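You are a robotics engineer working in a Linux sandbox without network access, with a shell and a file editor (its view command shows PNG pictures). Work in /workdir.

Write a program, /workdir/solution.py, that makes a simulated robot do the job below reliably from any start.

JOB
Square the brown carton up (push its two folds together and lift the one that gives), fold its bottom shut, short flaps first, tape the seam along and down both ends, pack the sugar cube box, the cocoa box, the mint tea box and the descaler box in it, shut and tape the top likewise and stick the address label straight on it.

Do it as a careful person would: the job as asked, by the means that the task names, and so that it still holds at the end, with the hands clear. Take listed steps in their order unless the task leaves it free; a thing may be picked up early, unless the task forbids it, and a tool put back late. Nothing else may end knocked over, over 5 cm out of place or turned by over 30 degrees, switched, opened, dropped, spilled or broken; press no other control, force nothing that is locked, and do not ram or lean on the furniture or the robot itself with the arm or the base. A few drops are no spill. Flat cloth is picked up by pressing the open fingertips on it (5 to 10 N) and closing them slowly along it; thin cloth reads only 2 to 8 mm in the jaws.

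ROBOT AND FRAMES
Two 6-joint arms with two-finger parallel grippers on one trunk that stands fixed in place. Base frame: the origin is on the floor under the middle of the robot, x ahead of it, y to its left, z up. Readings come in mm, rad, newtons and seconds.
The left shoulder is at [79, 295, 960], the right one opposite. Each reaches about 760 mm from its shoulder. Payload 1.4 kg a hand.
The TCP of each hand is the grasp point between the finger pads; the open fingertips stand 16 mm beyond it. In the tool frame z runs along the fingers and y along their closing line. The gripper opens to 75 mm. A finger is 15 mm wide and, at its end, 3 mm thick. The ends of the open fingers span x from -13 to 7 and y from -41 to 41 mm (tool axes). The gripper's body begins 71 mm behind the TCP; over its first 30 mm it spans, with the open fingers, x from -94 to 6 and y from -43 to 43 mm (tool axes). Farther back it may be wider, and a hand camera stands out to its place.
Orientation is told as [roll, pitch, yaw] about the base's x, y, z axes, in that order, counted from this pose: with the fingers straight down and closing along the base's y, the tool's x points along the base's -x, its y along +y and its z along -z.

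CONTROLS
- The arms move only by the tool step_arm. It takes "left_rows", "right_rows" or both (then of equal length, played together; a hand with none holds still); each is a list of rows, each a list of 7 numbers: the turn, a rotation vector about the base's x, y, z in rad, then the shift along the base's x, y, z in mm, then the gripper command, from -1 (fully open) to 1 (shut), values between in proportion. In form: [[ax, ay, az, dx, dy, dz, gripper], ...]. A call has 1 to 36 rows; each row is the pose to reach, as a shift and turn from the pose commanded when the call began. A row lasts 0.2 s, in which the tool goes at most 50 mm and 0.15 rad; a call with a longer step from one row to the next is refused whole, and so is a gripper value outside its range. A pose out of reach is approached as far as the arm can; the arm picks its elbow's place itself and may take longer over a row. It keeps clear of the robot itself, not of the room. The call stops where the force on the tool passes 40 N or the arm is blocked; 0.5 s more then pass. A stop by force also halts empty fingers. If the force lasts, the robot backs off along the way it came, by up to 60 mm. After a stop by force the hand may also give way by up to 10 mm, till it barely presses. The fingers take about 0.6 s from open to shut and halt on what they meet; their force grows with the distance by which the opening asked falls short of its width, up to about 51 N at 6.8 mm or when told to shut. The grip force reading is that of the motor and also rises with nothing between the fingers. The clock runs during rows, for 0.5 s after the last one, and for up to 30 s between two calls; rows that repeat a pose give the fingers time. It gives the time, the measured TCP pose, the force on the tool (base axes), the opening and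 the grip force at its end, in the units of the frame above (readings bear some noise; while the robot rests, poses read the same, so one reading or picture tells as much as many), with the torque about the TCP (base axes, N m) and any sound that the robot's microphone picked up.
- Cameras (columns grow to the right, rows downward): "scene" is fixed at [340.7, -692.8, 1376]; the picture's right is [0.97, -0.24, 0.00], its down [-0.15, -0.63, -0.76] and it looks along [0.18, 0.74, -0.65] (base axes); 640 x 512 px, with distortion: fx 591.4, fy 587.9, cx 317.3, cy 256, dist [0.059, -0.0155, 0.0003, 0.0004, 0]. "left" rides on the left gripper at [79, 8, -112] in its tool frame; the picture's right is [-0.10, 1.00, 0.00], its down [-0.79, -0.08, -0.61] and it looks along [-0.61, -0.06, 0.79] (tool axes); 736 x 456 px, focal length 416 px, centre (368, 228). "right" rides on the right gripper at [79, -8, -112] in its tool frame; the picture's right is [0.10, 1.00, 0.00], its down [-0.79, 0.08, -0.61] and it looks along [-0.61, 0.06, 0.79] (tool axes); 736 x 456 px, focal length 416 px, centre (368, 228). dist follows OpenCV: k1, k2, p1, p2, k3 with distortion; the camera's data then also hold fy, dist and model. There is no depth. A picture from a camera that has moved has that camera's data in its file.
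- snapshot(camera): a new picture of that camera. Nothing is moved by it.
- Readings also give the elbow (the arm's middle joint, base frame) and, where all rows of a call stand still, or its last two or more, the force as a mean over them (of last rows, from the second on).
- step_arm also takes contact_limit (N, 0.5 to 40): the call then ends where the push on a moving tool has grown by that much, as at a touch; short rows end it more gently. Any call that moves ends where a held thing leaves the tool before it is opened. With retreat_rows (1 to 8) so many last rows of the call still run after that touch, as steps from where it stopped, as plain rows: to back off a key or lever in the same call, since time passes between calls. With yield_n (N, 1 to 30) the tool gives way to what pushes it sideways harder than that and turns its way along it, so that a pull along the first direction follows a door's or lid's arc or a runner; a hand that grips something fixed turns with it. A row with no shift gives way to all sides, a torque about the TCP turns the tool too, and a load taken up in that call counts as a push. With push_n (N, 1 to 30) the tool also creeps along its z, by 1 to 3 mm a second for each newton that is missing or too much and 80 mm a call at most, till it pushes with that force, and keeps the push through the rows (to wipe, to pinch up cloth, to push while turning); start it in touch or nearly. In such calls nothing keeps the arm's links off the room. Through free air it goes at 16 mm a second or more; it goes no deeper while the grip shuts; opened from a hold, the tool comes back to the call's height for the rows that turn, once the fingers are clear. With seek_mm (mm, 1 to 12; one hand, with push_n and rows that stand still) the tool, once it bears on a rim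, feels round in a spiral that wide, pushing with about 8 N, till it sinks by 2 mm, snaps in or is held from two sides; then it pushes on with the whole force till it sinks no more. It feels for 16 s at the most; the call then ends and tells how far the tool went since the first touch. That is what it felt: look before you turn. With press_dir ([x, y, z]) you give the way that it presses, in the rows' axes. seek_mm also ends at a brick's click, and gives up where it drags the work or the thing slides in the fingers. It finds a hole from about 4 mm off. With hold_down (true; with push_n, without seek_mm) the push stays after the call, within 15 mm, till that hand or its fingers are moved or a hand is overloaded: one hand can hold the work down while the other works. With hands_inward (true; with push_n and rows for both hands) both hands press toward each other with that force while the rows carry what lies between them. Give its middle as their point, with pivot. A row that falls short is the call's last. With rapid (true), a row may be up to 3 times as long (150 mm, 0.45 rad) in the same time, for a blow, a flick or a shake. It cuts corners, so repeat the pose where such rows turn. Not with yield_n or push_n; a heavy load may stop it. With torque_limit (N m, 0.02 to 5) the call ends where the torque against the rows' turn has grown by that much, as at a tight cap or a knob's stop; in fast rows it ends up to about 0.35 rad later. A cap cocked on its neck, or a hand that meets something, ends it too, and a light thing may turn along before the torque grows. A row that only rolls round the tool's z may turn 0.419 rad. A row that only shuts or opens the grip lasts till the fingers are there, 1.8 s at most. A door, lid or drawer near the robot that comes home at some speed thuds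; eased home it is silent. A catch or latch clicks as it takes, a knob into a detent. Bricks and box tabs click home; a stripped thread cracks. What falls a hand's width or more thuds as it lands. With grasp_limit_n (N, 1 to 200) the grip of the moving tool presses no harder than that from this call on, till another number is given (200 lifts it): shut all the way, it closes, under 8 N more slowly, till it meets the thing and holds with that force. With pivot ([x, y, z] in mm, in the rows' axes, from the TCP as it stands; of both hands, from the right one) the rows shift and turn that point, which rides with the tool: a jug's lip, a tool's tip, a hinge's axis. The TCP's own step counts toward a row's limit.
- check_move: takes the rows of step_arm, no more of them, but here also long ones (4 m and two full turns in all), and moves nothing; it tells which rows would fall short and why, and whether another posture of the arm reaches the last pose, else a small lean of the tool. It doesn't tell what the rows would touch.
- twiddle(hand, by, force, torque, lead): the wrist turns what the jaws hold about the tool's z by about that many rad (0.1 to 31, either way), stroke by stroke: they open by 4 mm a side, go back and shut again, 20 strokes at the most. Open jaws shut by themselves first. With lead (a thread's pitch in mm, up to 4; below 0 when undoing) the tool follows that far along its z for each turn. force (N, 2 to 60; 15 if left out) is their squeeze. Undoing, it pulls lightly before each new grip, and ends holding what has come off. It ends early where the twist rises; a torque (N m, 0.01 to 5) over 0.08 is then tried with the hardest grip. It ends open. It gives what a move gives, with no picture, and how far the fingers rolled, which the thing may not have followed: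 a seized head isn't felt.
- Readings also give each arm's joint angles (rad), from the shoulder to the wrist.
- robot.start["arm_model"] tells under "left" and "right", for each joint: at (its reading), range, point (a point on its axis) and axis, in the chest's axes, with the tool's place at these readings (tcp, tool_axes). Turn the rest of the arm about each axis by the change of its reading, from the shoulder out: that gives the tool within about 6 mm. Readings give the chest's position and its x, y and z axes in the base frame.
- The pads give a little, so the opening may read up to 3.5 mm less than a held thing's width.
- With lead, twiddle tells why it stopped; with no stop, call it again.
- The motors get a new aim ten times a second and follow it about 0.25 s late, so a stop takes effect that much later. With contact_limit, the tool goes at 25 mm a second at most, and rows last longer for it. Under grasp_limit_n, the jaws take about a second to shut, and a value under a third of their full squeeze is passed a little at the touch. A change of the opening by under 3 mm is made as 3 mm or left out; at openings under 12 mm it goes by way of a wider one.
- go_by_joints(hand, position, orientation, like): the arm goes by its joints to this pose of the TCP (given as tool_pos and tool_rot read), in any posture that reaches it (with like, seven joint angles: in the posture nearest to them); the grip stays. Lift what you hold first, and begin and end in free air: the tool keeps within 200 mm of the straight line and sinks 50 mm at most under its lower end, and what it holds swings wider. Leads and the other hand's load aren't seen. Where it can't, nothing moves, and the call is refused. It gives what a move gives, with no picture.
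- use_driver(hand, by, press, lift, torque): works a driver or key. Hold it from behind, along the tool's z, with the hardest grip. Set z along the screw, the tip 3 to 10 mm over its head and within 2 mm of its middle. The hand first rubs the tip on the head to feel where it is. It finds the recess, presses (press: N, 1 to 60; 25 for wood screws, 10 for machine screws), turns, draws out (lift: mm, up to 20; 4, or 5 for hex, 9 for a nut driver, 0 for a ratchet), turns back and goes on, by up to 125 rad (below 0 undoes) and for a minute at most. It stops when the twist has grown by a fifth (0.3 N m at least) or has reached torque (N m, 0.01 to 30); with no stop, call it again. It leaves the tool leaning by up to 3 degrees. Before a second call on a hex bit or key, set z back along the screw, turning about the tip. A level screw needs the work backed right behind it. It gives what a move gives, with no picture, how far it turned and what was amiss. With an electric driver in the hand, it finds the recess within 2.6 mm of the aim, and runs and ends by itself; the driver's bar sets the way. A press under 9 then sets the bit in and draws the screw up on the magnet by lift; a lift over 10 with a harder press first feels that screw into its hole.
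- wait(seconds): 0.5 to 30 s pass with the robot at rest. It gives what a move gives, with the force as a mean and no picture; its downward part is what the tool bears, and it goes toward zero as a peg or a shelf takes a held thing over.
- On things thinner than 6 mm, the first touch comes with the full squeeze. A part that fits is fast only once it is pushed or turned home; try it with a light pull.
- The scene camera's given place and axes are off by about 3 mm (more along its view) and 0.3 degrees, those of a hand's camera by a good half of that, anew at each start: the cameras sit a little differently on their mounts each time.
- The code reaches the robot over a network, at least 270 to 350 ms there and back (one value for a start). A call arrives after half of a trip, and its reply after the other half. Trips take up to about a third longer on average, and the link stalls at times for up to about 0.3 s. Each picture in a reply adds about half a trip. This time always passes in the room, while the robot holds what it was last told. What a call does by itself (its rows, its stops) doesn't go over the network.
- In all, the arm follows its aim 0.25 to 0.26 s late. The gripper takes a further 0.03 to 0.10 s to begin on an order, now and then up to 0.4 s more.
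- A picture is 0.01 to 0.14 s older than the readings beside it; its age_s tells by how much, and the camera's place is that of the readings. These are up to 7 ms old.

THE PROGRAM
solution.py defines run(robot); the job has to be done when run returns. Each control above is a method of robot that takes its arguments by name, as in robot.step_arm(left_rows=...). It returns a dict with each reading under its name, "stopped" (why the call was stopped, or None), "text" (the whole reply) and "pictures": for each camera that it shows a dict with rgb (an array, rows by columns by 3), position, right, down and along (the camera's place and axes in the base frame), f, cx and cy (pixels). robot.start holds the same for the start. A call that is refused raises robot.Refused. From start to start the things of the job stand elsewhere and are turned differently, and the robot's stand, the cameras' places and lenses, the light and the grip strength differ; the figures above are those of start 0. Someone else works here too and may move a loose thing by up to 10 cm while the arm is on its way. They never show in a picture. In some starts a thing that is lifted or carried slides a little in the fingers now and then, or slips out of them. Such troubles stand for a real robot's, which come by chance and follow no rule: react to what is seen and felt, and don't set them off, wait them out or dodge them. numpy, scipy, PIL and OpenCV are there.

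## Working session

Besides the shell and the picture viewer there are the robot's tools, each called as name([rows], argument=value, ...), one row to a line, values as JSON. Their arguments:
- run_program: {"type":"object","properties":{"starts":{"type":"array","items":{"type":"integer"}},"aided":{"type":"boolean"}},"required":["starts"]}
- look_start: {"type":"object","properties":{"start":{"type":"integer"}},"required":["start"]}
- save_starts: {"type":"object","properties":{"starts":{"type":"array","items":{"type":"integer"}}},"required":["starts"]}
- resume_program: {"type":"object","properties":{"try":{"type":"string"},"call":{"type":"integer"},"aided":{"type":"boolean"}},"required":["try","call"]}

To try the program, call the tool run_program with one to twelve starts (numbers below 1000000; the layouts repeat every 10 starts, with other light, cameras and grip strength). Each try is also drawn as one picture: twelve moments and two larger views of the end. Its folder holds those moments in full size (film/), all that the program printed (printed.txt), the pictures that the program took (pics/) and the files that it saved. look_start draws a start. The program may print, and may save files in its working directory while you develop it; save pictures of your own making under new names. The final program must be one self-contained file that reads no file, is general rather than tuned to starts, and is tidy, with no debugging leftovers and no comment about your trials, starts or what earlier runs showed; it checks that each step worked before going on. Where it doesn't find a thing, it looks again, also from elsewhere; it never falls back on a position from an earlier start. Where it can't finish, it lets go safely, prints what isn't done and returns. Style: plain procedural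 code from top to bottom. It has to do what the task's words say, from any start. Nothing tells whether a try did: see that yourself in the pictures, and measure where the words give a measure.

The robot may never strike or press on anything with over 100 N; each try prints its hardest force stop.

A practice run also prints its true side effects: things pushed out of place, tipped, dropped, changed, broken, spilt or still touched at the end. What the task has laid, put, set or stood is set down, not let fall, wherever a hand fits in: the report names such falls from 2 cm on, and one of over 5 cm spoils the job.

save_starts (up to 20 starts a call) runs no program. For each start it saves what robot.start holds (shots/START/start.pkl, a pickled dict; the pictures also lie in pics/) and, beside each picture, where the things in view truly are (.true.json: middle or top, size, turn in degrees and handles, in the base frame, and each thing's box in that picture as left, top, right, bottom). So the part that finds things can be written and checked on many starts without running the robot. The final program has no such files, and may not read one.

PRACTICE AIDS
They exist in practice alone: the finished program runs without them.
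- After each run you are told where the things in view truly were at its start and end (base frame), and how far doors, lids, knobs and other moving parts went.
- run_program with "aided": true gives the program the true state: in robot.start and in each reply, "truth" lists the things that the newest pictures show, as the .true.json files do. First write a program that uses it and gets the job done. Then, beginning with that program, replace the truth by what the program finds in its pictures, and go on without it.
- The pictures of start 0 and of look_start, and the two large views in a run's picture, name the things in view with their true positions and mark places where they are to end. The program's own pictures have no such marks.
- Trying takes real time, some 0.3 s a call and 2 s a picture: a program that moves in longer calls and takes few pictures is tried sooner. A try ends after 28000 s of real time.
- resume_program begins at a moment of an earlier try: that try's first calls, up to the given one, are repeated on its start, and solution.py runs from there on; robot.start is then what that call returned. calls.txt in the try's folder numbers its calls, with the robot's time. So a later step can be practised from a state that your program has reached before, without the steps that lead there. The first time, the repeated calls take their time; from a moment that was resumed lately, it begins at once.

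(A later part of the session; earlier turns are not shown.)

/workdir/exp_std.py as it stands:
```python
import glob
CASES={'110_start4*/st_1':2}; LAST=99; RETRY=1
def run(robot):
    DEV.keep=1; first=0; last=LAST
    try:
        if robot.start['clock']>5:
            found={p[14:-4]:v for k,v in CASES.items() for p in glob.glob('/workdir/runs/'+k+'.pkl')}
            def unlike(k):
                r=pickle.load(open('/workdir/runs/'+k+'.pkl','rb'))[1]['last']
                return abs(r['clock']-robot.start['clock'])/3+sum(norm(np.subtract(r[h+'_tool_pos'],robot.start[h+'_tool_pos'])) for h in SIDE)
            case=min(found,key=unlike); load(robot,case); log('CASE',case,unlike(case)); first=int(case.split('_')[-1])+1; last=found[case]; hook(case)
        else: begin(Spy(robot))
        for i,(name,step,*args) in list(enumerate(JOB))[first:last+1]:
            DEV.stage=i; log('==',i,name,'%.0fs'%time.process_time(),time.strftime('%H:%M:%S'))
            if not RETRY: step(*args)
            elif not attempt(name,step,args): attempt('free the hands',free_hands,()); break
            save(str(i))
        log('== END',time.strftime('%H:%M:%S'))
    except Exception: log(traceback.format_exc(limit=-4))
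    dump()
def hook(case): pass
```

View /workdir/tmp/m.png

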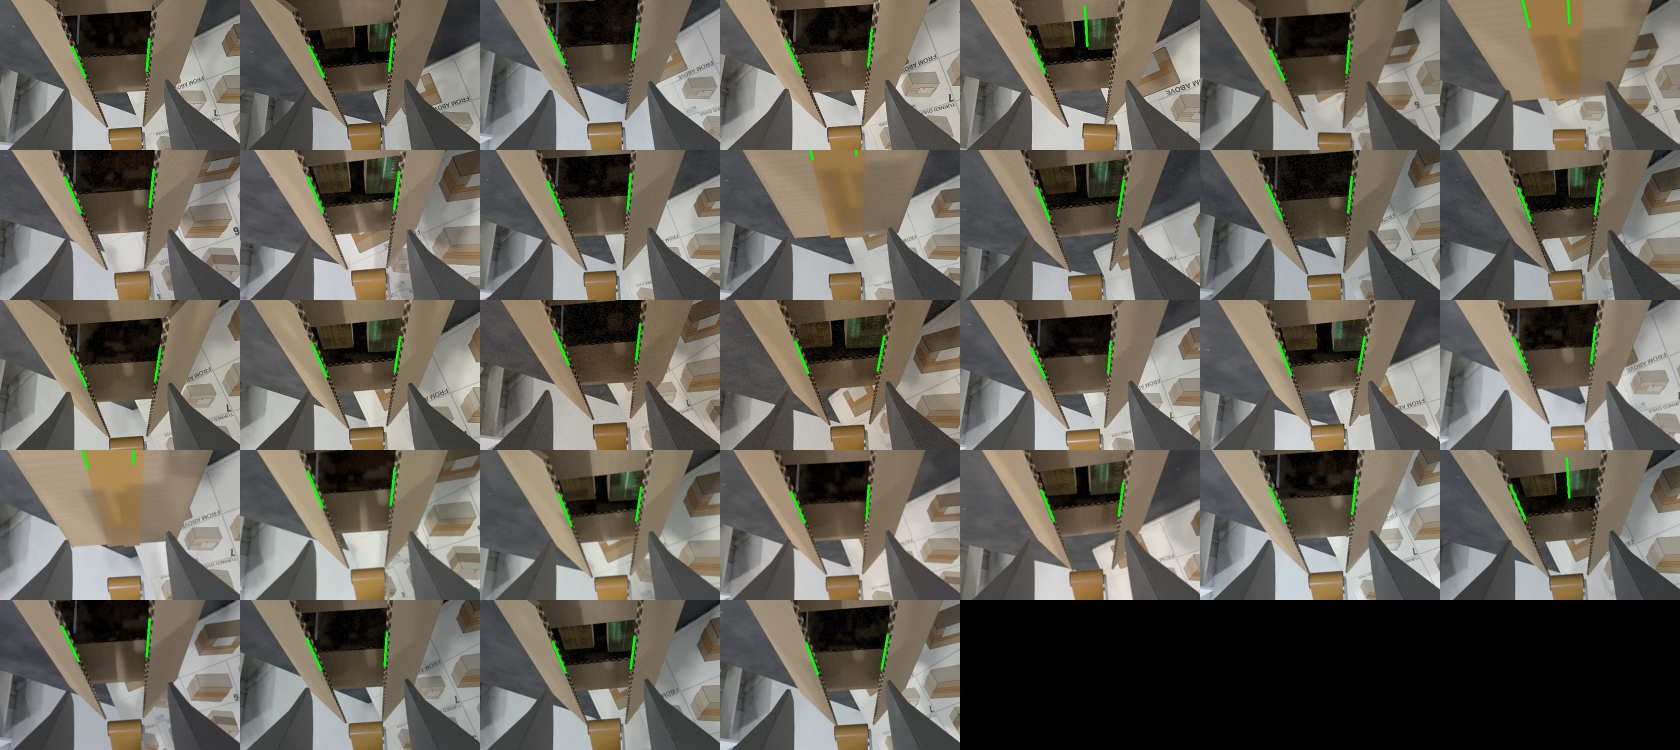

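```bash
cd /workdir && cp exp_std.py exp.py && sh mk.sh && wc -l core.py sight.py steps.py main.py dev.py exp.py && cat main.py
```

```text
  306 core.py
  396 sight.py
  588 steps.py
   59 main.py
   60 dev.py
   21 exp.py
 1430 total

#### The job
def begin(robot):
    G.robot=robot; G.last=robot.start; G.errors={'left':np.zeros(18),'right':np.zeros(18),'scene':np.zeros(6)}
    G.sent,G.q,G.aim,G.lag,G.trim,G.park,G.things,G.held,G.load,G.weight=({} for _ in range(10))
    G.opening={h:75. for h in SIDE}; G.adrift=set(); G.heard=''
    G.gains={name:np.full(3,1/80) for name in('scene',*SIDE)}; G.carton=G.sought=None; G.outcomes=[]; G.taped=False; G.rise=8.8
    G.sizes={name:np.array(size,float) for name,(_,size) in BOXES.items()}
    for h in SIDE: forget_aim(h); release(h)
    p=snap('scene'); G.drawings=np.zeros_like(p['open']); choose_parking(p)
CLOSING=[('fold the far long flap',fold_long,1),('fold the near long flap',fold_long,-1),('turn the tape gun',turn_gun),('tape the seam',tape)]
JOB=[('calibrate',calibrate),('find the things',survey),('open the carton',open_folds),('square the carton',overbend),('turn the bottom up',tumble,False),('fold the short bottom flaps',fold_short,rad(152)),*CLOSING,
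    ('lay the carton down',tumble,True),('stand the carton up',stand_up),('splay the short top flaps',splay),
    *[(f'pack the {name}',pack,name) for name in BOXES],('fold the short top flaps',fold_short,rad(132)),*CLOSING,('put the tape gun back',return_gun),('peel the label off',peel_label),('stick the label on',stick_label)]
def give_way(*ways):
    """Shift the hands by the first of these ways that the arms can go."""
    for way in ways:
        try: move(10,**{h:toward(h,G.aim[h],d) for h,d in way.items()}); return
        except Trouble:
            for h in way: anchor(h)
def free_hands():
    """Stop pressing, let go of a flap, back off, and put back what the hands still hold."""
    for h in SIDE:
        if h in G.adrift: anchor(h)
        held=G.held[h]
        if held and held.name!='label' and width(h)<12: G.things[held.name]=held.source; G.sought=held.name; release(h)
    busy=[h for h in SIDE if abs(G.q[h]-G.park[h]).max()>0.01]
    if busy: give_way({h:miss(h) for h in busy})
    for h in busy:
        if not G.held[h] and G.opening[h]==0 and width(h)>1: grip(h,min(75,width(h)+14),grasp_limit_n=200)
        give_way({h:EZ*45 if G.held[h] else G.aim[h][:3,2]*-45},{h:EZ*45},{h:EX*30+EZ*30})
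    for h in SIDE:
        if G.held[h] and G.held[h].name!='label': lay(h,G.held[h].source)
    park()
def recover():
    """After a step has gone wrong, look at everything anew and bring the carton back if it has been moved."""
    free_hands(); before=G.carton
    if not G.things: return
    see_carton(before,*G.outcomes); scene=snap('scene')
    for name in set(G.things)&{'label',*BOXES}:
        M=locate(name,[scene],G.things[name],*USUAL[name][1:])
        if M is not None: G.things[name]=M; compare(name)
    if G.sought in G.things: find(G.sought,scene); G.sought=None
    square=abs(G.carton.skew-PI/2)<0.2 and lying(G.carton)==lying(before) and abs(before.skew-PI/2)<0.2
    if square and not G.held['left'] and not alike(middle(),middle(before),30,0.2): slide(middle(before))
def attempt(name,step,arguments):
    """Try a step a few times. Tells whether it worked."""
    for G.tries in range(4):
        try:
            if G.tries: recover()
            step(*arguments); expect(); return True
        except (Trouble,G.robot.Refused) as trouble: print(f'Could not {name}: {trouble}.'); log('TROUBLE',trouble,[(fr.name,fr.lineno) for fr in traceback.extract_tb(trouble.__traceback__)][1:-1])
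    return False
def run(robot):
    begin(robot)
    for done,(name,step,*arguments) in enumerate(JOB):
        if attempt(name,step,arguments): continue
        attempt('free the hands',free_hands,()); print('Not done:',', '.join(name for name,*_ in JOB[done:])); return
    print('The carton is packed, taped and labelled.')
```

```bash
cd /workdir && cat core.py
```

```text
"""Make up the brown carton, pack the four boxes in it, tape it shut and label it.

Lengths are in mm, angles in rad and forces in N. Poses are 4 x 4 matrices in the base frame.
"""
from functools import lru_cache
from itertools import product
from types import SimpleNamespace
import cv2
import numpy as np
from scipy.optimize import least_squares
from scipy.sparse.csgraph import dijkstra
from scipy.spatial import ConvexHull
from scipy.spatial.distance import cdist
from scipy.spatial.transform import Rotation

# All that the program knows of the robot and of the things on the table.
G=SimpleNamespace()
class Trouble(Exception):
    """A step has not gone as it should."""
def require(condition,complaint):
    if not condition: raise Trouble(complaint)

#### Geometry
PI=np.pi
EX,EY,EZ=np.eye(3)
TABLE=750.
CORNERS=np.array(list(product((0.,1.),repeat=3)))
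rad=np.radians
norm=np.linalg.norm
def rot(v): return cv2.Rodrigues(np.asarray(v,float))[0]
def rotvec(R): return Rotation.from_matrix(R).as_rotvec()
def Rx(a):
    c,s=np.cos(a),np.sin(a); return np.array([[1,0,0],[0,c,-s],[0,s,c]])
def Ry(a):
    c,s=np.cos(a),np.sin(a); return np.array([[c,0,s],[0,1,0],[-s,0,c]])
def Rz(a):
    c,s=np.cos(a),np.sin(a); return np.array([[c,-s,0],[s,c,0],[0,0,1]])
def unit(v): return np.asarray(v,float)/norm(v)
def azimuth(v): return np.arctan2(v[1],v[0])
def pose(place,R=np.eye(3)):
    M=np.eye(4); M[:3,:3]=R; M[:3,3]=place; return M
def inv(M): return pose(-M[:3,:3].T@M[:3,3],M[:3,:3].T)
def ap(M,points):
    """Apply a pose to points."""
    return np.asarray(points,float)@M[:3,:3].T+M[:3,3]
def shift(M,d): return pose(M[:3,3]+d,M[:3,:3])
def nudge(x):
    """Small pose change from a shift and a turn, the turn in mm on a lever of 200 mm."""
    return pose(x[:3],rot(np.asarray(x[3:6])/200))
def slid(M,dx,dy,turn=0.,about=(0,0,0)):
    """M slid on the table and turned about the upright through one of its own points."""
    p=ap(M,about); return pose(p+[dx,dy,0],Rz(turn))@pose(-p)@M
def blend(A,B,t): return pose(A[:3,3]+(B[:3,3]-A[:3,3])*t,rot(rotvec(B[:3,:3]@A[:3,:3].T)*t)@A[:3,:3])
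def apart(A,B):
    """Distance and angle between two poses."""
    return norm(B[:3,3]-A[:3,3]),norm(rotvec(B[:3,:3]@A[:3,:3].T))
def alike(A,B,distance,angle): return all(np.less(apart(A,B),(distance,angle)))
def slab(corner,a,b,c): return corner+CORNERS@np.array([a,b,c])
def block(low,high): return low+CORNERS*np.subtract(high,low)
def cloud(slabs,step=12.):
    """Points that fill these slabs."""
    points=[]
    for s in slabs:
        sides=s[[4,2,1]]-s[0]
        grid=np.meshgrid(*[np.linspace(0,1,int(norm(v)/step)+2) if norm(v)>5 else [0.5] for v in sides])
        points.append(s[0]+np.reshape(grid,(3,-1)).T@sides)
    return np.concatenate(points)
def slab_gap(points,slabs):
    """Least distance from the points to the slabs; below zero inside one."""
    gaps=[]
    for s in slabs:
        sides=s[[4,2,1]]-s[0]; size=norm(sides,axis=1); d=abs((points-s.mean(0))@sides.T/size)-size/2
        gaps.append((norm(np.maximum(d,0),axis=1)+np.minimum(d.max(1),0)).min())
    return min(gaps)

#### The arms
SIDE={'left':1.,'right':-1.}
OTHER={'left':'right','right':'left'}
DOWN=np.diag([-1.,1,-1])
LIMITS=np.array([[-2.583,3.019],[-1.536,2.059],[0.45,3.054],[-1.536,1.536],[0.035,3.107],[-2.059,2.059]])
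# Joint stiffness in N m per rad, and how far friction holds each joint behind its aim.
STIFFNESS=np.array([80,80,80,10,10,10.])
FRICTION=np.array([4,11,9,10,9,7])/1000
# A joint that is held farther than this from its aim counts as blocked.
GREATEST_FLEX=np.array([0.2,0.2,0.2,0.21,0.39,0.39])
# The upper front corners of the two blocks that make up the robot's trunk.
TRUNK=np.array([[157,330,863],[103,330,950.]])
# The middle of the fingertips, and their edge on the camera's side, in the tool frame.
TIP=np.array([-3,0,16.])
NAIL=np.array([7,0,16.])
def shoulder(h): return np.array([60,300*SIDE[h],960.])
def chain(h,q):
    """Nominal tool pose, and the places of the joints and of the wrist motor."""
    s=-SIDE[h]; R=Rz(s*q[0]); joints=[shoulder(h)+R@[20,0,0]]
    for angle,link in zip(q[1:4],([0,0,264],[-60,0,245],[0,0,74])):
        R=R@Ry(angle); joints.append(joints[-1]+R@link)
    joints.append(joints[-1]-R[:,0]*52); R=R@Rx(s*(q[4]-PI/2))@Rz(s*q[5])
    return pose(joints[3]+R@[44,0,166.3],R),joints
def forward(h,q): return chain(h,q)[0]
def inverse(h,M):
    """Nominal joint angles for a tool pose, or None."""
    s=-SIDE[h]; wrist=ap(M,[-44,0,-166.3])-shoulder(h); swing=azimuth(wrist); R=Rz(-swing)@M[:3,:3]
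    pitch=(np.arctan2(R[0,2],R[2,2])+0.5)%(2*PI)-0.5; lean=-np.arcsin(np.clip(R[1,2],-1,1))
    roll=azimuth(((Ry(pitch)@Rx(lean)).T@R)[:,0])
    r=np.hypot(wrist[0],wrist[1])-20-74*np.sin(pitch); z=wrist[2]-74*np.cos(pitch); forearm=np.hypot(245,60)
    c=(r*r+z*z-264**2-forearm**2)/(2*264*forearm)
    if abs(c)>1: return None
    bend=np.arccos(c); upper=np.arctan2(r,z)-np.arctan2(forearm*np.sin(bend),264+forearm*c); elbow=bend+np.arctan2(60,245)
    return np.array([s*swing,upper,elbow,pitch-upper-elbow,PI/2+s*lean,s*roll])
def posed(h,q,errors=None):
    """True tool pose at these joint readings."""
    e=G.errors[h] if errors is None else errors
    return pose(shoulder(h))@nudge(e[6:12])@pose(-shoulder(h))@forward(h,q+e[:6]/200)
def angles(h,M):
    """Joint readings at which the tool truly has this pose, or None."""
    e=G.errors[h]; q=inverse(h,pose(shoulder(h))@inv(nudge(e[6:12]))@pose(-shoulder(h))@M)
    return None if q is None else q-e[:6]/200
def room(h,*poses):
    """How far the joints stay from their limits, and the wrist and its camera from the trunk, in these poses; below zero out of reach."""
    least=9.
    for M in poses:
        q=angles(h,M)
        if q is None: return -1.
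        centres=abs(ap(M,[[80,0,-114],[-44,0,-166]])); trunk=norm(np.maximum(centres-TRUNK[:,None],0),axis=2)-[28,41]
        least=min(least,(q-LIMITS[:,0]).min(),(LIMITS[:,1]-q).min(),trunk.min()/100)
    return least
def toward(h,M,d):
    """M shifted by d, or by as much of that as the arm can reach."""
    return next((shift(M,d*t) for t in np.linspace(1,0.1,10) if room(h,shift(M,d*t))>0.03),M)
def jacobian(h,q,point):
    """Metres that a point of the tool goes for each rad of each joint."""
    moved=np.array([ap(forward(h,q+d),point) for d in np.eye(6)*1e-5])
    return (moved-ap(forward(h,q),point)).T*100
def flex(h,M,force,point):
    """How far each joint's aim must lie ahead for the tool to push with this force, and the share that this is of what is allowed."""
    offsets=jacobian(h,angles(h,M),point).T@force/STIFFNESS
    return offsets,(abs(offsets)/GREATEST_FLEX).max()
def press(h,M,force,point=TIP):
    """The aim that makes the soft arm push with this force, or as hard as it may, while its tool is held at M."""
    q=angles(h,M)
    if q is None or not np.any(force): return M
    offsets,strain=flex(h,M,force,point); return posed(h,q+offsets/max(1,strain))
def facing(heading,tilt,roll=0.):
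    """Tool axes with the fingers tilted from straight down toward a heading."""
    return Rz(heading)@Ry(-tilt)@Rz(roll)@DOWN
def tip(place,R,point=TIP):
    """Tool pose that puts a point of the tool at a place."""
    return pose(place-R@point,R)
def touch(place,normal,R):
    """Tool pose whose shut fingertips just reach a surface."""
    m=abs(R.T@normal); return tip(place+normal*(m[0]*10+m[1]*3.3),R)
def reading(h): return pose(G.last[h+'_tool_pos'],Rotation.from_euler('xyz',G.last[h+'_tool_rot']).as_matrix()@DOWN)
def joints(h): return np.delete(G.last[h+'_joint angles'],2)
def here(h): return posed(h,joints(h))
def width(h): return G.last[h+'_gripper_width']

#### Moving
def forget_aim(h):
    """Take the arm's present pose for its aim."""
    G.sent[h]=reading(h); G.q[h]=joints(h); G.aim[h]=here(h); G.lag[h]=np.zeros(6); G.trim[h]=np.zeros(6)
def command(h,M):
    """The pose to send so that the tool truly gets to M, against joint friction and its load."""
    q=angles(h,M); require(q is not None,f'a pose is out of reach of the {h} arm')
    G.lag[h]=np.clip(G.lag[h]+4*(q-G.q[h]),-FRICTION,FRICTION); G.q[h]=q
    weight,centre=G.weight[h]; sag=jacobian(h,q,centre)[2]*weight/STIFFNESS if weight else 0
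    return forward(h,np.clip(q+G.lag[h]+G.trim[h]+sag,LIMITS[:,0]+0.01,LIMITS[:,1]-0.01))
def steps(A,B,stride,turn): return max(1,int(np.ceil(max(np.divide(apart(A,B),(stride,turn))))))
def play(paths,openings={},**options):
    """Send the hands through these poses, one a row, with these openings."""
    rows={h:[] for h in paths}; sent=dict(G.sent); count=len(next(iter(paths.values())))
    widths={h:np.broadcast_to(openings.get(h,G.opening[h]),count) for h in paths}
    for i in range(count):
        new={h:command(h,path[i]) for h,path in paths.items()}; n=max(steps(sent[h],new[h],48,0.145) for h in paths)
        for h in paths:
            rows[h]+=[(blend(sent[h],new[h],(j+1)/n),widths[h][i]) for j in range(n)]; G.aim[h]=paths[h][i]
        sent.update(new)
    for i in range(0,len(next(iter(rows.values()))),36):
        call={}
        for h in paths:
            A=G.sent[h]; part=rows[h][i:i+36]; G.sent[h],G.opening[h]=part[-1]
            call[h+'_rows']=[np.r_[rotvec(M[:3,:3]@A[:3,:3].T),M[:3,3]-A[:3,3],1-w/37.5].round(5).tolist() for M,w in part]
        G.last=G.robot.step_arm(**call,**options); G.heard+=G.last['text'].partition('heard:')[2].partition('\n')[0]
        if G.last['stopped'] or 'out of reach' in G.last['text']:
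            for h in paths: forget_aim(h); G.adrift.add(h)
            raise Trouble(f"a move was cut short ({G.last['stopped'] or 'out of reach'})")
def listen():
    """The sounds that have been heard since this was last asked."""
    sounds,G.heard=G.heard,''; return sounds
def anchor(h):
    """Make the arm's aim known again after a move that was cut short."""
    M=forward(h,G.q[h]); turn=Rotation.from_matrix(M[:3,:3]@DOWN).as_euler('xyz'); G.adrift.discard(h)
    try: G.last=G.robot.go_by_joints(hand=h,position=M[:3,3].tolist(),orientation=turn.tolist())
    except G.robot.Refused: return
    G.sent[h]=M; G.lag[h]=np.zeros(6); G.trim[h]=np.zeros(6)
def move(stride,turn=None,hold=0,openings={},**goals):
    """Go straight through a pose or a list of poses for each hand, by at most stride and turn a row."""
    goals={h:[G.aim[h]]+(way if isinstance(way,list) else [way]) for h,way in goals.items()}
    paths={h:[] for h in goals}; turn=turn or min(0.13,stride*0.005)
    for k in range(1,len(next(iter(goals.values())))):
        n=max(steps(way[k-1],way[k],stride,turn) for way in goals.values())
        for h,way in goals.items(): paths[h]+=[blend(way[k-1],way[k],(i+1)/n) for i in range(n)]
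    play({h:path+path[-1:]*hold for h,path in paths.items()},openings)
def miss(h,point=TIP):
    """From where a point of the tool should be to where it is."""
    return ap(here(h),point)-ap(G.aim[h],point)
def settle(*hands,within=1.5,point=TIP):
    """In free air, take out what the hands are off their aims."""
    for _ in range(3):
        off=[h for h in hands if norm(miss(h,point))>within or apart(here(h),G.aim[h])[1]>within*0.012]
        if not off: return
        for h in off:
            error=G.q[h]-joints(h); lag=np.where(abs(error)>0.003,np.sign(error)*FRICTION,G.lag[h]); onward=lag*G.lag[h]>0
            G.trim[h]=np.clip(G.trim[h]+np.where(onward,error,error/2),-0.06,0.06); G.lag[h]=np.where(onward,G.lag[h],lag*0.6)
        play({h:[G.aim[h]]*2 for h in off})
def grip(h,opening,**options):
    try: play({h:[G.aim[h]]*5},{h:opening},**options)
    except Trouble: anchor(h); play({h:[G.aim[h]]*5},{h:opening},**options)
def wait(seconds): G.last=G.robot.wait(seconds=seconds)

#### Keeping clear
FINGER=np.array([(7,0,16),(-13,0,16),(7,3.5,16),(-13,3.5,16),(7,0,-71),(7,23,-62),(7,23,-71),(7,6,-8),(-62,0,-48),(-62,0,-71),(-62,23,-62),(-62,23,-71)],float)
HAND_BALLS=np.array([(-3,0,0,12),(-22,0,-42,36),(-44,0,-85,62),(-44,0,-150,38),(-44,0,-205,42),(80,0,-114,28),(30,0,-158,14)],float)
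def hand_parts(w):
    """Convex pieces of a hand that is open by w: fingers, their slides, body, motor, camera, bracket and wrist."""
    parts=[FINGER*[1,s,1]+[0,s*w/2,0] for s in(1,-1)]
    for s in(1,-1): parts+=[block((-96,s*w/2,-72),(-36,s*(w/2+24),-50)),block((-36,s*(w/2+23),-80),(8,s*(w/2-39),-62))]
    parts+=[block((-94,-43,-101),(6,43,-71)),block((-76,-32,-240),(-12,32,-100)),block((62,-24,-132),(98,24,-96))]
    return parts+[slab(np.array([-12,-6,-198]),(82,0,65),(0,12,0),(0,0,16)),block((-84,-45,-290),(-4,45,-200))]
@lru_cache(None)
def hand_planes(w): return [np.unique(ConvexHull(part).equations.round(4),axis=0) for part in hand_parts(w)]
def hand_gaps(M,w,points):
    """How far each point is from a hand, up to 99."""
    local=ap(inv(M),points); gaps=np.full(len(points),99.); near=np.flatnonzero((abs(local-[0,0,-135])<[150,110,205]).all(1))
    for planes in hand_planes(round(w)): gaps[near]=np.minimum(gaps[near],(local[near]@planes[:,:3].T+planes[:,3]).max(1))
    return gaps
def hand_height(M,w):
    """Height over the table of a hand's lowest part, the fingers aside."""
    return ap(M,np.concatenate(hand_parts(w)[2:]))[:,2].min()-TABLE
def carried(h,M): return np.c_[ap(M,G.load[h][:,:3]),G.load[h][:,3]]
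def links(h,q):
    """Balls (centre, radius) round the links of an arm."""
    at=chain(h,q)[1]; centres=[a+(b-a)*t for a,b,n in zip(at,at[1:],(5,5,1,1)) for t in np.arange(1,n+1)/n]
    return np.c_[centres,(40,40,40,40,56,40,40,40,40,40,42,36)]
def balls_gap(a,b): return (cdist(a[:,:3],b[:,:3])-a[:,3:]-b[:,3]).min()
def arm_balls(h,q,w):
    M=posed(h,q); hand=np.c_[ap(M,HAND_BALLS[:,:3]),HAND_BALLS[:,3]]; hand[:2,3]+=w/2
    return np.r_[hand,links(h,q),carried(h,M)]
def obstacles():
    """Points of all that the arms must keep clear of, and where each thing's points begin."""
    groups=[cloud(solids(name),15) for name in G.things]+[cloud([block((x-29,-y,z-100),(x-25,y,z-25)) for x,y,z in TRUNK],25)]
    if G.carton: groups.append(cloud(panels(G.carton)))
    return np.concatenate(groups),np.cumsum([0]+[len(g) for g in groups[:-1]])
def clearances(h,q,w,things):
    """Distances of an arm and its load from each thing, from the table and from the other arm."""
    points,first=things; M=posed(h,q); load=carried(h,M); balls=np.r_[links(h,q),load]
    gaps=np.minimum((cdist(points,balls[:,:3])-balls[:,3]).min(1),hand_gaps(M,w,points))
    height=(load[:,2]-load[:,3]-TABLE+5).min(initial=hand_height(M,w))
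    own=arm_balls(h,q,w); other=arm_balls(OTHER[h],G.q[OTHER[h]],width(OTHER[h]))
    return np.r_[np.minimum.reduceat(gaps,first),height,balls_gap(own,other)]
def route(h,goal,w):
    """Joint angles to pass through on the way to a pose, by a lazy search over lifted and backed-off postures."""
    things=obstacles(); ends=[G.q[h],angles(h,goal)]; given=[clearances(h,q,w,things) for q in ends]
    def lack(q):
        """By how much a posture comes too near to something; near the ends of the way, their own gaps must do."""
        need=np.minimum(28,np.min([gaps+50*abs(q-end).max() for gaps,end in zip(given,ends)],0))-3
        return (need-clearances(h,q,w,things)).max()
    def toll(a,b):
        worst=0.
        for q in np.linspace(a,b,int(abs(a-b).max()/0.04)+2)[1:]:
            worst=max(worst,lack(q))
            if worst>25: return 100.
        return (worst/7)**2
    if toll(*ends)<0.05: return np.array(ends)
    random=np.random.default_rng(G.tries); stops=[]
    for t,up in product((0.25,0.5,0.75),(60,120,190)): stops+=[shift(M,EZ*up) for M in(blend(G.aim[h],goal,t),posed(h,ends[0]*(1-t)+ends[1]*t))]
    for M in(G.aim[h],goal):
        inward=unit((shoulder(h)-M[:3,3])*[1,1,0])
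        for back,up,near in((40,0,0),(90,0,0),(0,50,0),(0,110,0),(0,180,0),(50,60,0),(80,130,0),(0,80,60),(0,160,80)):
            stops.append(shift(M,-M[:3,2]*back+EZ*up+inward*near))
    for _ in range(70):
        place=random.uniform([250,-80,930],[520,420,1130])*[1,SIDE[h],1]
        stops.append(pose(place,facing(*random.uniform([-1.2,0,-1.2],[0.4,1.2,1.2])*[SIDE[h],1,1])))
    nodes=np.array(ends+[q for q in(angles(h,M) for M in stops if room(h,M)>0.06) if lack(q)<3])
    cost=cdist(nodes,nodes,'chebyshev')+0.05; known=np.zeros(cost.shape,bool)
    while True:
        onward=dijkstra(cost+1e3*~known*(known.sum()>700),indices=1,return_predecessors=True)[1]; way=[0]
        while way[-1]!=1: way.append(onward[way[-1]])
        new=[edge for edge in zip(way,way[1:]) if not known[edge]]
        if not new: break
        i,j=new[-1 if 1 in new[-1] else 0]; known[i,j]=known[j,i]=True; cost[i,j]=cost[j,i]=cost[i,j]+toll(nodes[i],nodes[j])
    log('  route',h,len(way)-2,known.sum()//2,'lack %.0f'%(7*max(toll(nodes[i],nodes[j]) for i,j in zip(way,way[1:]))**.5),worst_lack(h,nodes[way],w,things,given,ends))
    require(max(toll(nodes[i],nodes[j]) for i,j in zip(way,way[1:]))<13,f'the {h} arm has no free way'); return nodes[way]
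def travel(openings={},**goals):
    """Take each hand in turn to its pose, round all that is in the way."""
    for h,M in goals.items():
        require(room(h,M)>0,f'a pose is out of reach of the {h} arm')
        if h in G.adrift: anchor(h)
        opening=openings.get(h,G.opening[h]); way=route(h,M,max(width(h),opening)); path=[]
        for a,b in zip(way,way[1:]):
            leg=[posed(h,a),posed(h,b)]
            while max(steps(A,B,42,0.13) for A,B in zip(leg,leg[1:]))>1:
                leg=[posed(h,q) for q in np.linspace(a,b,len(leg)+1+len(leg)//6)]
            path+=leg[1:]+leg[-1:]
        half=len(path)//2; path+=path[-1:]*max(0,4-half)
        play({h:path},{h:[G.opening[h]]*half+[opening]*(len(path)-half)})
def park(*hands): travel(**{h:posed(h,G.park[h]) for h in hands or SIDE if abs(G.q[h]-G.park[h]).max()>0.01})
```

```bash
cd /workdir && sed -n 1,235p steps.py
```

```text
#### Choosing places and postures
def best(options,ratings):
    """The first of the options whose ratings all reach 1, or else the one whose worst rating is highest."""
    top,choice=-np.inf,None
    for option in options:
        worst=1.; DEV.k=0
        for rating in ratings(option):
            DEV.k+=1
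            if rating<worst: DEV.w=DEV.k
            worst=min(worst,rating)
            if worst<top+0.04: break
        else: top,choice=worst,option; DEV.at=vars(DEV).get('w')
        if top>0.95: break
    log('  best of rated %.2f'%top,'@%s'%DEV.at,ratings.__qualname__)
    return choice
def surroundings(*spared):
    """Points of all the things but the carton."""
    return cloud([part for name in G.things if name not in spared for part in solids(name)],15)
def reachable(h,*poses):
    margin=room(h,*poses); return margin/0.12 if margin>0.02 else margin-9
def fitness(h,w,poses,points):
    """Ratings of how far a hand in these poses is within reach, and how far from the points and the table."""
    for M in poses:
        yield reachable(h,M); yield min(hand_gaps(M,w,points).min(),hand_height(M,w)+4)/12
def spaced(slabs,points,gap=15): return(slab_gap(points,[s])/gap for s in slabs)
def places(x,y,z,headings):
    """Frames for the carton's middle round a place, the nearest first; the headings of its length are in degrees."""
    grid=product(range(-75,76,15),range(-90,91,15),range(len(headings)))
    for dx,dy,k in sorted(grid,key=lambda at: np.hypot(at[0],at[1])+12*at[2]):
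        if x+dx>G.table_front+60: yield pose([x+dx,y+dy,z],Rz(rad(headings[k]-90)))
def ways(stages):
    """Each hand's list of poses, from stages that each give the poses of both."""
    stages=list(stages); return {h:[stage[h] for stage in stages] for h in SIDE}
def expect(*states):
    """Note what may become of the carton in this step."""
    G.outcomes=list(states)
def hold(h,name,grasp,balls):
    """Note that a hand has a thing, with this pose in the thing's frame."""
    G.held[h]=SimpleNamespace(name=name,grasp=grasp,source=G.things.pop(name)); G.load[h]=np.c_[ap(inv(grasp),balls[:,:3]),balls[:,3]]; G.sought=None
def release(h):
    G.held[h]=None; G.load[h]=np.zeros((0,4)); G.weight[h]=(0,None)
def lay(h,place):
    """Set down on the table what a hand holds."""
    name=G.held[h].name; P=place@G.held[h].grasp
    travel(**{h:shift(P,EZ*45)}); move(12,**{h:shift(P,EZ*20)}); settle(h); move(5,**{h:shift(P,EZ*3)})
    release(h); G.things[name]=place; move(4,hold=2,**{h:P}); grip(h,min(75,width(h)+28),grasp_limit_n=200); move(15,**{h:toward(h,P,EZ*70)})
def review(*states):
    """Get the hands out of the way and see what has become of the carton."""
    before,G.carton=G.carton,states[0]; park(); G.carton=before; see_carton(*states)

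#### Squaring the carton up
# From this skew on, a hand can get under the raised fold.
OPENED=rad(13)
def pin_pose(C,y,z): return tip(ap(C,[30,y,z]),facing(azimuth(C[:3,1])-0.3,0.85,-PI/2))
def bend_pose(C,skew,lean,force=0.):
    """The right hand on the raised fold or, once that is upright, on the wall under it."""
    low=np.clip((PI/2-skew)/0.3,0,1); along=np.array([np.cos(skew),0,np.sin(skew)]); normal=np.cross(EY,along)
    place=[105,-15,CARD]+(along*150+[6,0,-20])*low+(along*128+normal*6)*(1-low)
    return press('right',tip(ap(C,place),Rz(azimuth(C[:3,1]))@Rx(0.1)@Ry(-lean)@DOWN),C[:3,:3]@normal*-force)
def square_place():
    """Where the carton can be opened, bent over and picked up, as a frame of its front wall."""
    points=surroundings()
    def ratings(M):
        C=M@pose([0,0,0],Rz(-PI/2))
        yield from fitness('left',0,[pin_pose(C,*at) for at in((-165,55),(-135,14),(-112,3))],points); yield reachable('left',press('left',pin_pose(C,-112,3),-EZ*9))
        yield from fitness('right',0,[shift(bend_pose(C,rad(31),0.4),C[:3,0]*15)],points)
        for skew in(31,90,138): yield from spaced(panels(carton(C,rad(skew),np.zeros(8))),points)
        for h in SIDE: yield from fitness(h,36,[clamp_pose(h,shift(M,EZ*78),0,GRAB[False],20)],points)
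        yield fold_lean('left',points,(C,FOLD_EXIT['left']))[1]
    return best(places(495,-35,TABLE,[90,82,98]),ratings)@pose([0,0,0],Rz(-PI/2))
# The edge of the shut fingertips that meets a fold of the flat carton.
LEADING={h:np.array([-3,-3.3*SIDE[h],16]) for h in SIDE}
# The hands slant, so that only that edge touches.
FOLD_TILT={'left':0.5,'right':0.35}
def fold_pose(h,C,u,z,lean,inward=0.,down=0.):
    """A hand with that edge at (u, z) in the frame of the front wall."""
    M=tip(ap(C,[u,0,z]),C[:3,:3]@Rz(PI/2)@Rx(-SIDE[h]*FOLD_TILT[h])@Ry(-lean)@DOWN,LEADING[h])
    return press(h,M,C[:3,0]*inward*SIDE[h]-EZ*down,LEADING[h])
# Where each hand has that edge on its way to the flat carton's fold, and how hard it pushes there.
FOLD_WAY={'left':((-113,90,0),(-112,3,0),(-105,3,19)),'right':((263,90,0),(262,2,0),(254,35,0),(255,9,19))}
FOLD_EXIT={'left':((-107,3,12),(-135,60,0)),'right':((115,145,5),(200,150,0))}
def fold_lean(h,points,*parts):
    """How far a hand best leans its fingers at a fold, and how well that will do. Each part is a frame of the front wall with stages in it."""
    def ratings(lean):
        for C,stages in parts:
            for *at,force in stages:
                yield reachable(h,fold_pose(h,C,*at,lean,force))/1.2; yield (hand_gaps(fold_pose(h,C,*at,lean),0,points).min()+2)/12
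    lean=best(np.arange(0,0.8,0.05),ratings); return lean,min(ratings(lean))
def fold_leans(C,goal,points):
    """The lean of the left hand, and of the right one at first and at last, each with its rating."""
    yield fold_lean('left',points,(C,FOLD_WAY['left']),(goal,FOLD_EXIT['left']))
    yield fold_lean('right',points,(C,FOLD_WAY['right'])); yield fold_lean('right',points,(goal,FOLD_EXIT['right']))
def take_folds(goal):
    """Set the fingertips against both folds of the flat carton, which is to go to a goal as it opens.

    The left hand rests on the table. The carton only gives where the right one meets the upper of its two layers.
    Returns a function for the poses of both hands on that way, and the height of the right hand's tip.
    """
    C=G.carton.frame; left,early,late=(lean for lean,_ in fold_leans(C,goal,surroundings()))
    def beside(gap,low,high): return {'left':fold_pose('left',C,-105-gap,low,left),'right':fold_pose('right',C,255+gap,high,early)}
    def found(h): return ap(inv(C)@here(h),LEADING[h])
    travel({'left':0,'right':0},**beside(8,90,90)); confirm_carton(); move(15,**beside(8,15,14)); settle('left','right')
    move(4,hold=1,**beside(7,10*left-15,10*early-10)); low=found('left')[2]; wanted=found('right')[2]+G.rise; high=wanted; log('  table',low,wanted,left,early)
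    def both(gone,u,z,inward,down=0.):
        frame=blend(C,goal,gone); weight=2+inward/5*(gone==0)
        return {'left':fold_pose('left',frame,-105,low,left,inward+2*(gone>0),weight),'right':fold_pose('right',frame,u,z,early+(late-early)*gone,inward,down)}
    def right(*stages): move(4,hold=1,right=[both(0,*stage)['right'] for stage in stages])
    move(4,left=[fold_pose('left',C,-112,low,left,0,3),both(0,255,high,1)['left']])
    for _ in range(8):
        # Coming from below each time, the joints' friction acts alike.
        right((263,high-8,0),(263,high,0)); right((255,high,3)); u,_,z=found('right'); log('  contact',u,z-wanted,found('left')[0])
        if u-found('left')[0]<346: wanted=min(wanted,z-2)
        if abs(z-wanted)<1.2: break
        right((255,high,0),(263,high,0)); high+=wanted-z
    else: raise Trouble('the right hand does not find its fold')
    move(6,hold=1,**both(0,255,high,6)); check_folds(344); return both,high
def check_folds(least):
    """The distance between the fingertips, which tells whether they still have the folds between them."""
    span=norm(ap(here('left'),TIP)-ap(here('right'),TIP)); log('  folds',span); G.rise-=span<least
    require(span>least,'the fingers slipped over the folds'); return span
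def leave_folds(goal):
    out=goal[:3,0]*15
    move(15,left=[toward('left',G.aim['left'],d) for d in(EZ*3-out,EZ*100-out*1.6)],right=[toward('right',G.aim['right'],out+EZ*z) for z in(5,90)])
def skid_spot(h,M): return ap(M,[0,SIDE[h]*95,0])*[1,1,0]+EZ*(TABLE+3*CARD)
def skid_pose(h,M,z=0.,force=(0,0,0)): return press(h,tip(skid_spot(h,M)+EZ*z,facing(-0.6*SIDE[h],0.5),NAIL),force,NAIL)
def skid(M,N):
    """Press the fingertips on the flat carton and slide it."""
    down=-EZ*6; pull={h:unit(skid_spot(h,N)-skid_spot(h,M))*3.3 for h in SIDE}
    travel({'left':30,'right':30},**{h:skid_pose(h,M,50) for h in SIDE}); confirm_carton()
    move(12,**{h:skid_pose(h,M,10) for h in SIDE}); settle('left','right'); move(6,hold=1,**{h:[skid_pose(h,M),skid_pose(h,M,0,down)] for h in SIDE})
    move(8,hold=1,**{h:[skid_pose(h,blend(M,N,t),0,down+pull[h]) for t in np.linspace(0,1,6)] for h in SIDE})
    move(8,**{h:[skid_pose(h,N,0,down),skid_pose(h,N),skid_pose(h,N,50)] for h in SIDE})
def lift_fold(goal,force):
    """Push the two folds together, lift the one that gives, and take the opening carton to the goal."""
    expect(*[carton(frame,rad(31),np.zeros(8)) for frame in(goal,G.carton.frame)]); both,high=take_folds(goal)
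    def lifted(lift,force): return both(0,255-lift**2/500,high+lift,force,force*lift/360)
    def opened(skew,force,gone,under):
        at=np.array([107+150*np.cos(rad(skew)),1+150*np.sin(rad(skew))-under]); return both(gone,*at,*force*unit(at+[105,0]))
    move(12,hold=1,**lifted(0,force)); span=check_folds(328); move(5,hold=1,**lifted(42,force)); check_folds(322)
    move(10,**ways([opened(25,10,0,4),opened(35,7,0,5)]))
    if check_folds(315)>span+4:
        move(8,**ways(lifted(*at) for at in((42,6),(0,5),(0,0)))); leave_folds(G.carton.frame); G.rise+=1; log('  FLAT')
    else:
        for stage in((45,6,.3,6),(55,6,1,7),(70,5,1,10),(84,5,1,14)): move(10,**opened(*stage))
        move(12,**ways(opened(skew,force,1,under) for skew,force,under in((65,2,10),(50,1,8),(38,0,6),(32,0,3)))); leave_folds(goal)
    review(*G.outcomes,G.carton,flat(goal))
def open_folds():
    """Slide the flat carton to where both hands can get at its folds, and open it."""
    goal=square_place(); points=surroundings(); force=19
    def pushable(M):
        C=placed(M).frame; yield from spaced(panels(placed(M)),points,8)
        for h,(lean,rating) in zip(SIDE,fold_leans(C,goal,points)):
            yield rating
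            # The arms push hardest across their own length.
            if rating>0: yield 7-6*flex(h,fold_pose(h,C,*FOLD_WAY[h][-1][:2],lean),C[:3,0]*force,LEADING[h])[1]
    for _ in range(3):
        if G.carton.skew>OPENED: return
        G.carton=flat(G.carton.frame); station(places(*ap(goal,[90,0,0])[:2],middle()[2,3],[90,82,98,74]),pushable); lift_fold(goal,force)
    require(G.carton.skew>OPENED,'the carton stays flat')
def overbend():
    """Pin the carton by a flap and hold it bent well past square, so that it springs back to square."""
    if G.carton.skew<OPENED: open_folds()
    C,skew=G.carton.frame,G.carton.skew
    if skew>rad(83): return
    expect(carton(C,PI/2,np.zeros(8))); skews=np.linspace(skew,rad(142 if skew<rad(60) else 148),10)
    lean=best(np.arange(0.1,0.9,0.05),lambda lean: (reachable('right',bend_pose(C,a,lean)) for a in skews))
    first=shift(bend_pose(C,skew,lean),C[:3,0]*15); pins=[pin_pose(C,*at) for at in((-165,55),(-135,14),(-112,8),(-112,3))]
    travel({'left':0,'right':0},left=pins[0],right=shift(first,EZ*60)); confirm_carton()
    move(12,left=pins[1],right=first); settle('left'); move(6,left=pins[2:]); move(12,hold=2,left=press('left',pins[3],-EZ*9))
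    way=[bend_pose(C,a,lean,min(4,(a-skew)*5)) for a in skews]
    move(10,hold=1,right=way[:5]); move(10,hold=2,right=way[5:]); wait(20)
    back=[bend_pose(C,a,lean) for a in np.linspace(skews[-1],rad(70),7)]
    move(12,right=back+[shift(back[-1],C[:3,0]*20+EZ*60)]); move(12,left=pins[2::-1])
    review(*G.outcomes,G.carton); require(abs(G.carton.skew-PI/2)<rad(8) or G.carton.skew>PI/2,'the carton is not square')

#### Moving the carton
def shove_point(h): return np.array([0,SIDE[h]*108,8 if middle()[2,3]>TABLE+65 else 28])
def shove_pose(h,M,posture,force=0.,off=0.):
    normal=M[:3,1]*SIDE[h]; R=facing(azimuth(-normal)+posture[0],posture[1])
    return press(h,touch(ap(M,shove_point(h))+normal*off,normal,R),-normal*force)
def shove_postures(h,M,N):
    """Heading and tilt with which a hand presses on an end wall of the carton, at M and at N. Its fingertips only grip aslant."""
    points=surroundings(); walls=ap(inv(middle()),cloud(panels(G.carton),10)); walls=walls[norm(walls-shove_point(h),axis=1)>30]
    def ratings(A,posture):
        yield (abs(posture[0])-0.5)/0.2
        yield from fitness(h,0,[shove_pose(h,A,posture,off=off) for off in(25,0)],points); yield reachable(h,shove_pose(h,A,posture,7))
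        yield hand_gaps(inv(A)@shove_pose(h,A,posture),0,walls).min()/6
    options=[np.array(posture) for posture in product(np.outer([1,-1],np.arange(0.6,1.3,0.1)).ravel()*SIDE[h],np.arange(0.45,1.2,0.12))]
    def liking(posture): return abs(posture[0])/2-posture[1]-np.sign(posture[0])*SIDE[h]
    last=best(sorted(options,key=liking),lambda posture: ratings(N,posture))
    def on_the_way(first): return(rating for t in(0,0.25,0.5,0.75) for rating in ratings(blend(M,N,t),first*(1-t)+last*t))
    return best(sorted(options,key=liking),on_the_way),last
def shove(M,N):
    """Slide the carton between the two hands."""
    ends={h:shove_postures(h,M,N) for h in SIDE}
    def both(*stages): return {h:[shove_pose(h,blend(M,N,t),ends[h][0]*(1-t)+ends[h][1]*t,*how) for t,*how in stages] for h in SIDE}
    travel({'left':0,'right':0},**{h:way[0] for h,way in both((0,0,25)).items()}); confirm_carton()
    move(12,**both((0,0,8))); settle('left','right'); move(5,hold=1,**both((0,),(0,7)))
    move(8,hold=1,**both(*[(t,7) for t in np.linspace(0.1,1,10)])); move(8,**both((1,),(1,0,25)))
def drag(M,N):
    """Slide the open carton by its near long flap."""
    def at(A,R,back=0.): return A@pose([-76.6,0,100],R)@pose([0,0,-back])
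    points=surroundings(); walls=cloud(np.delete(panels(G.carton),4+upper_flaps(G.carton)[0],0))
    postures=[('left',facing(-PI/2,tilt)) for tilt in(0.8,0.7,0.6,0.9)]+[('right',facing(s*PI/2,tilt)) for tilt in(0.1,0.3,-0.2,0.5,-0.4) for s in(1,-1)]
    def ratings(posture):
        h,R=posture; yield from fitness(h,50,(at(A,R,back) for A in(N,M) for back in(70,0)),points); yield hand_gaps(at(M,R),50,walls).min()/8
    h,R=best(sorted(postures,key=lambda posture: posture[0],reverse=bool(G.tries%2)),ratings); log('  drag',h)
    park(OTHER[h]); travel({h:50},**{h:at(M,R,70)}); confirm_carton()
    move(12,**{h:at(M,R,58)}); settle(h); move(10,**{h:at(M,R)}); settle(h); pinch_card(h)
    pull=unit(N[:3,3]-M[:3,3]+1e-6)*(3.2-0.65*len(set(BOXES)&set(G.things)))
    move(6,0.04,1,**{h:[press(h,at(blend(M,N,t),R),pull) for t in np.linspace(0.1,1,10)]}); move(6,hold=1,**{h:at(N,R)})
    grip(h,30); move(12,**{h:at(N,R,70)})
def slide(N,slack=1.):
    """Slide the carton to a place."""
    for within in np.array([1,1.3,1.6])*slack:
        M=middle(); N=shift(N,EZ*(M[2,3]-N[2,3]))
        if alike(M,N,12*within,0.09*within): return
        expect(placed(blend(M,N,0.5)),placed(N))
        if G.carton.skew<OPENED: log('  skid',M[:2,3],N[:2,3],np.degrees([azimuth(M[:3,1]),azimuth(N[:3,1])])); skid(M,N)
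        elif M[2,3]<TABLE+65 and abs(G.carton.flaps[upper_flaps(G.carton)[0]])<0.25: drag(M,N)
        else: shove(M,N)
        review(placed(N))
    require(alike(middle(),N,25,0.17),'the carton does not slide to its place')
def station(options,ratings):
    """Slide the carton to the best of these places, unless it will do where it is."""
    present=min(ratings(middle()))
    if present>0.7: return
    place=best(options,ratings)
    if min(ratings(place))>present+0.15: slide(place)
    if min(ratings(middle()))<min(0,min(ratings(place))-0.3): slide(place,0.4)
# Where the hands clamp the end walls: to turn the carton on to its flaps, and to lay it down again.
GRAB={False:(-22,46),True:(-62,15)}
def clamp_pose(h,M,turned,grab,out=0.,force=0.):
    """An open hand flat on an end wall of the carton, which has been turned over by so much."""
```

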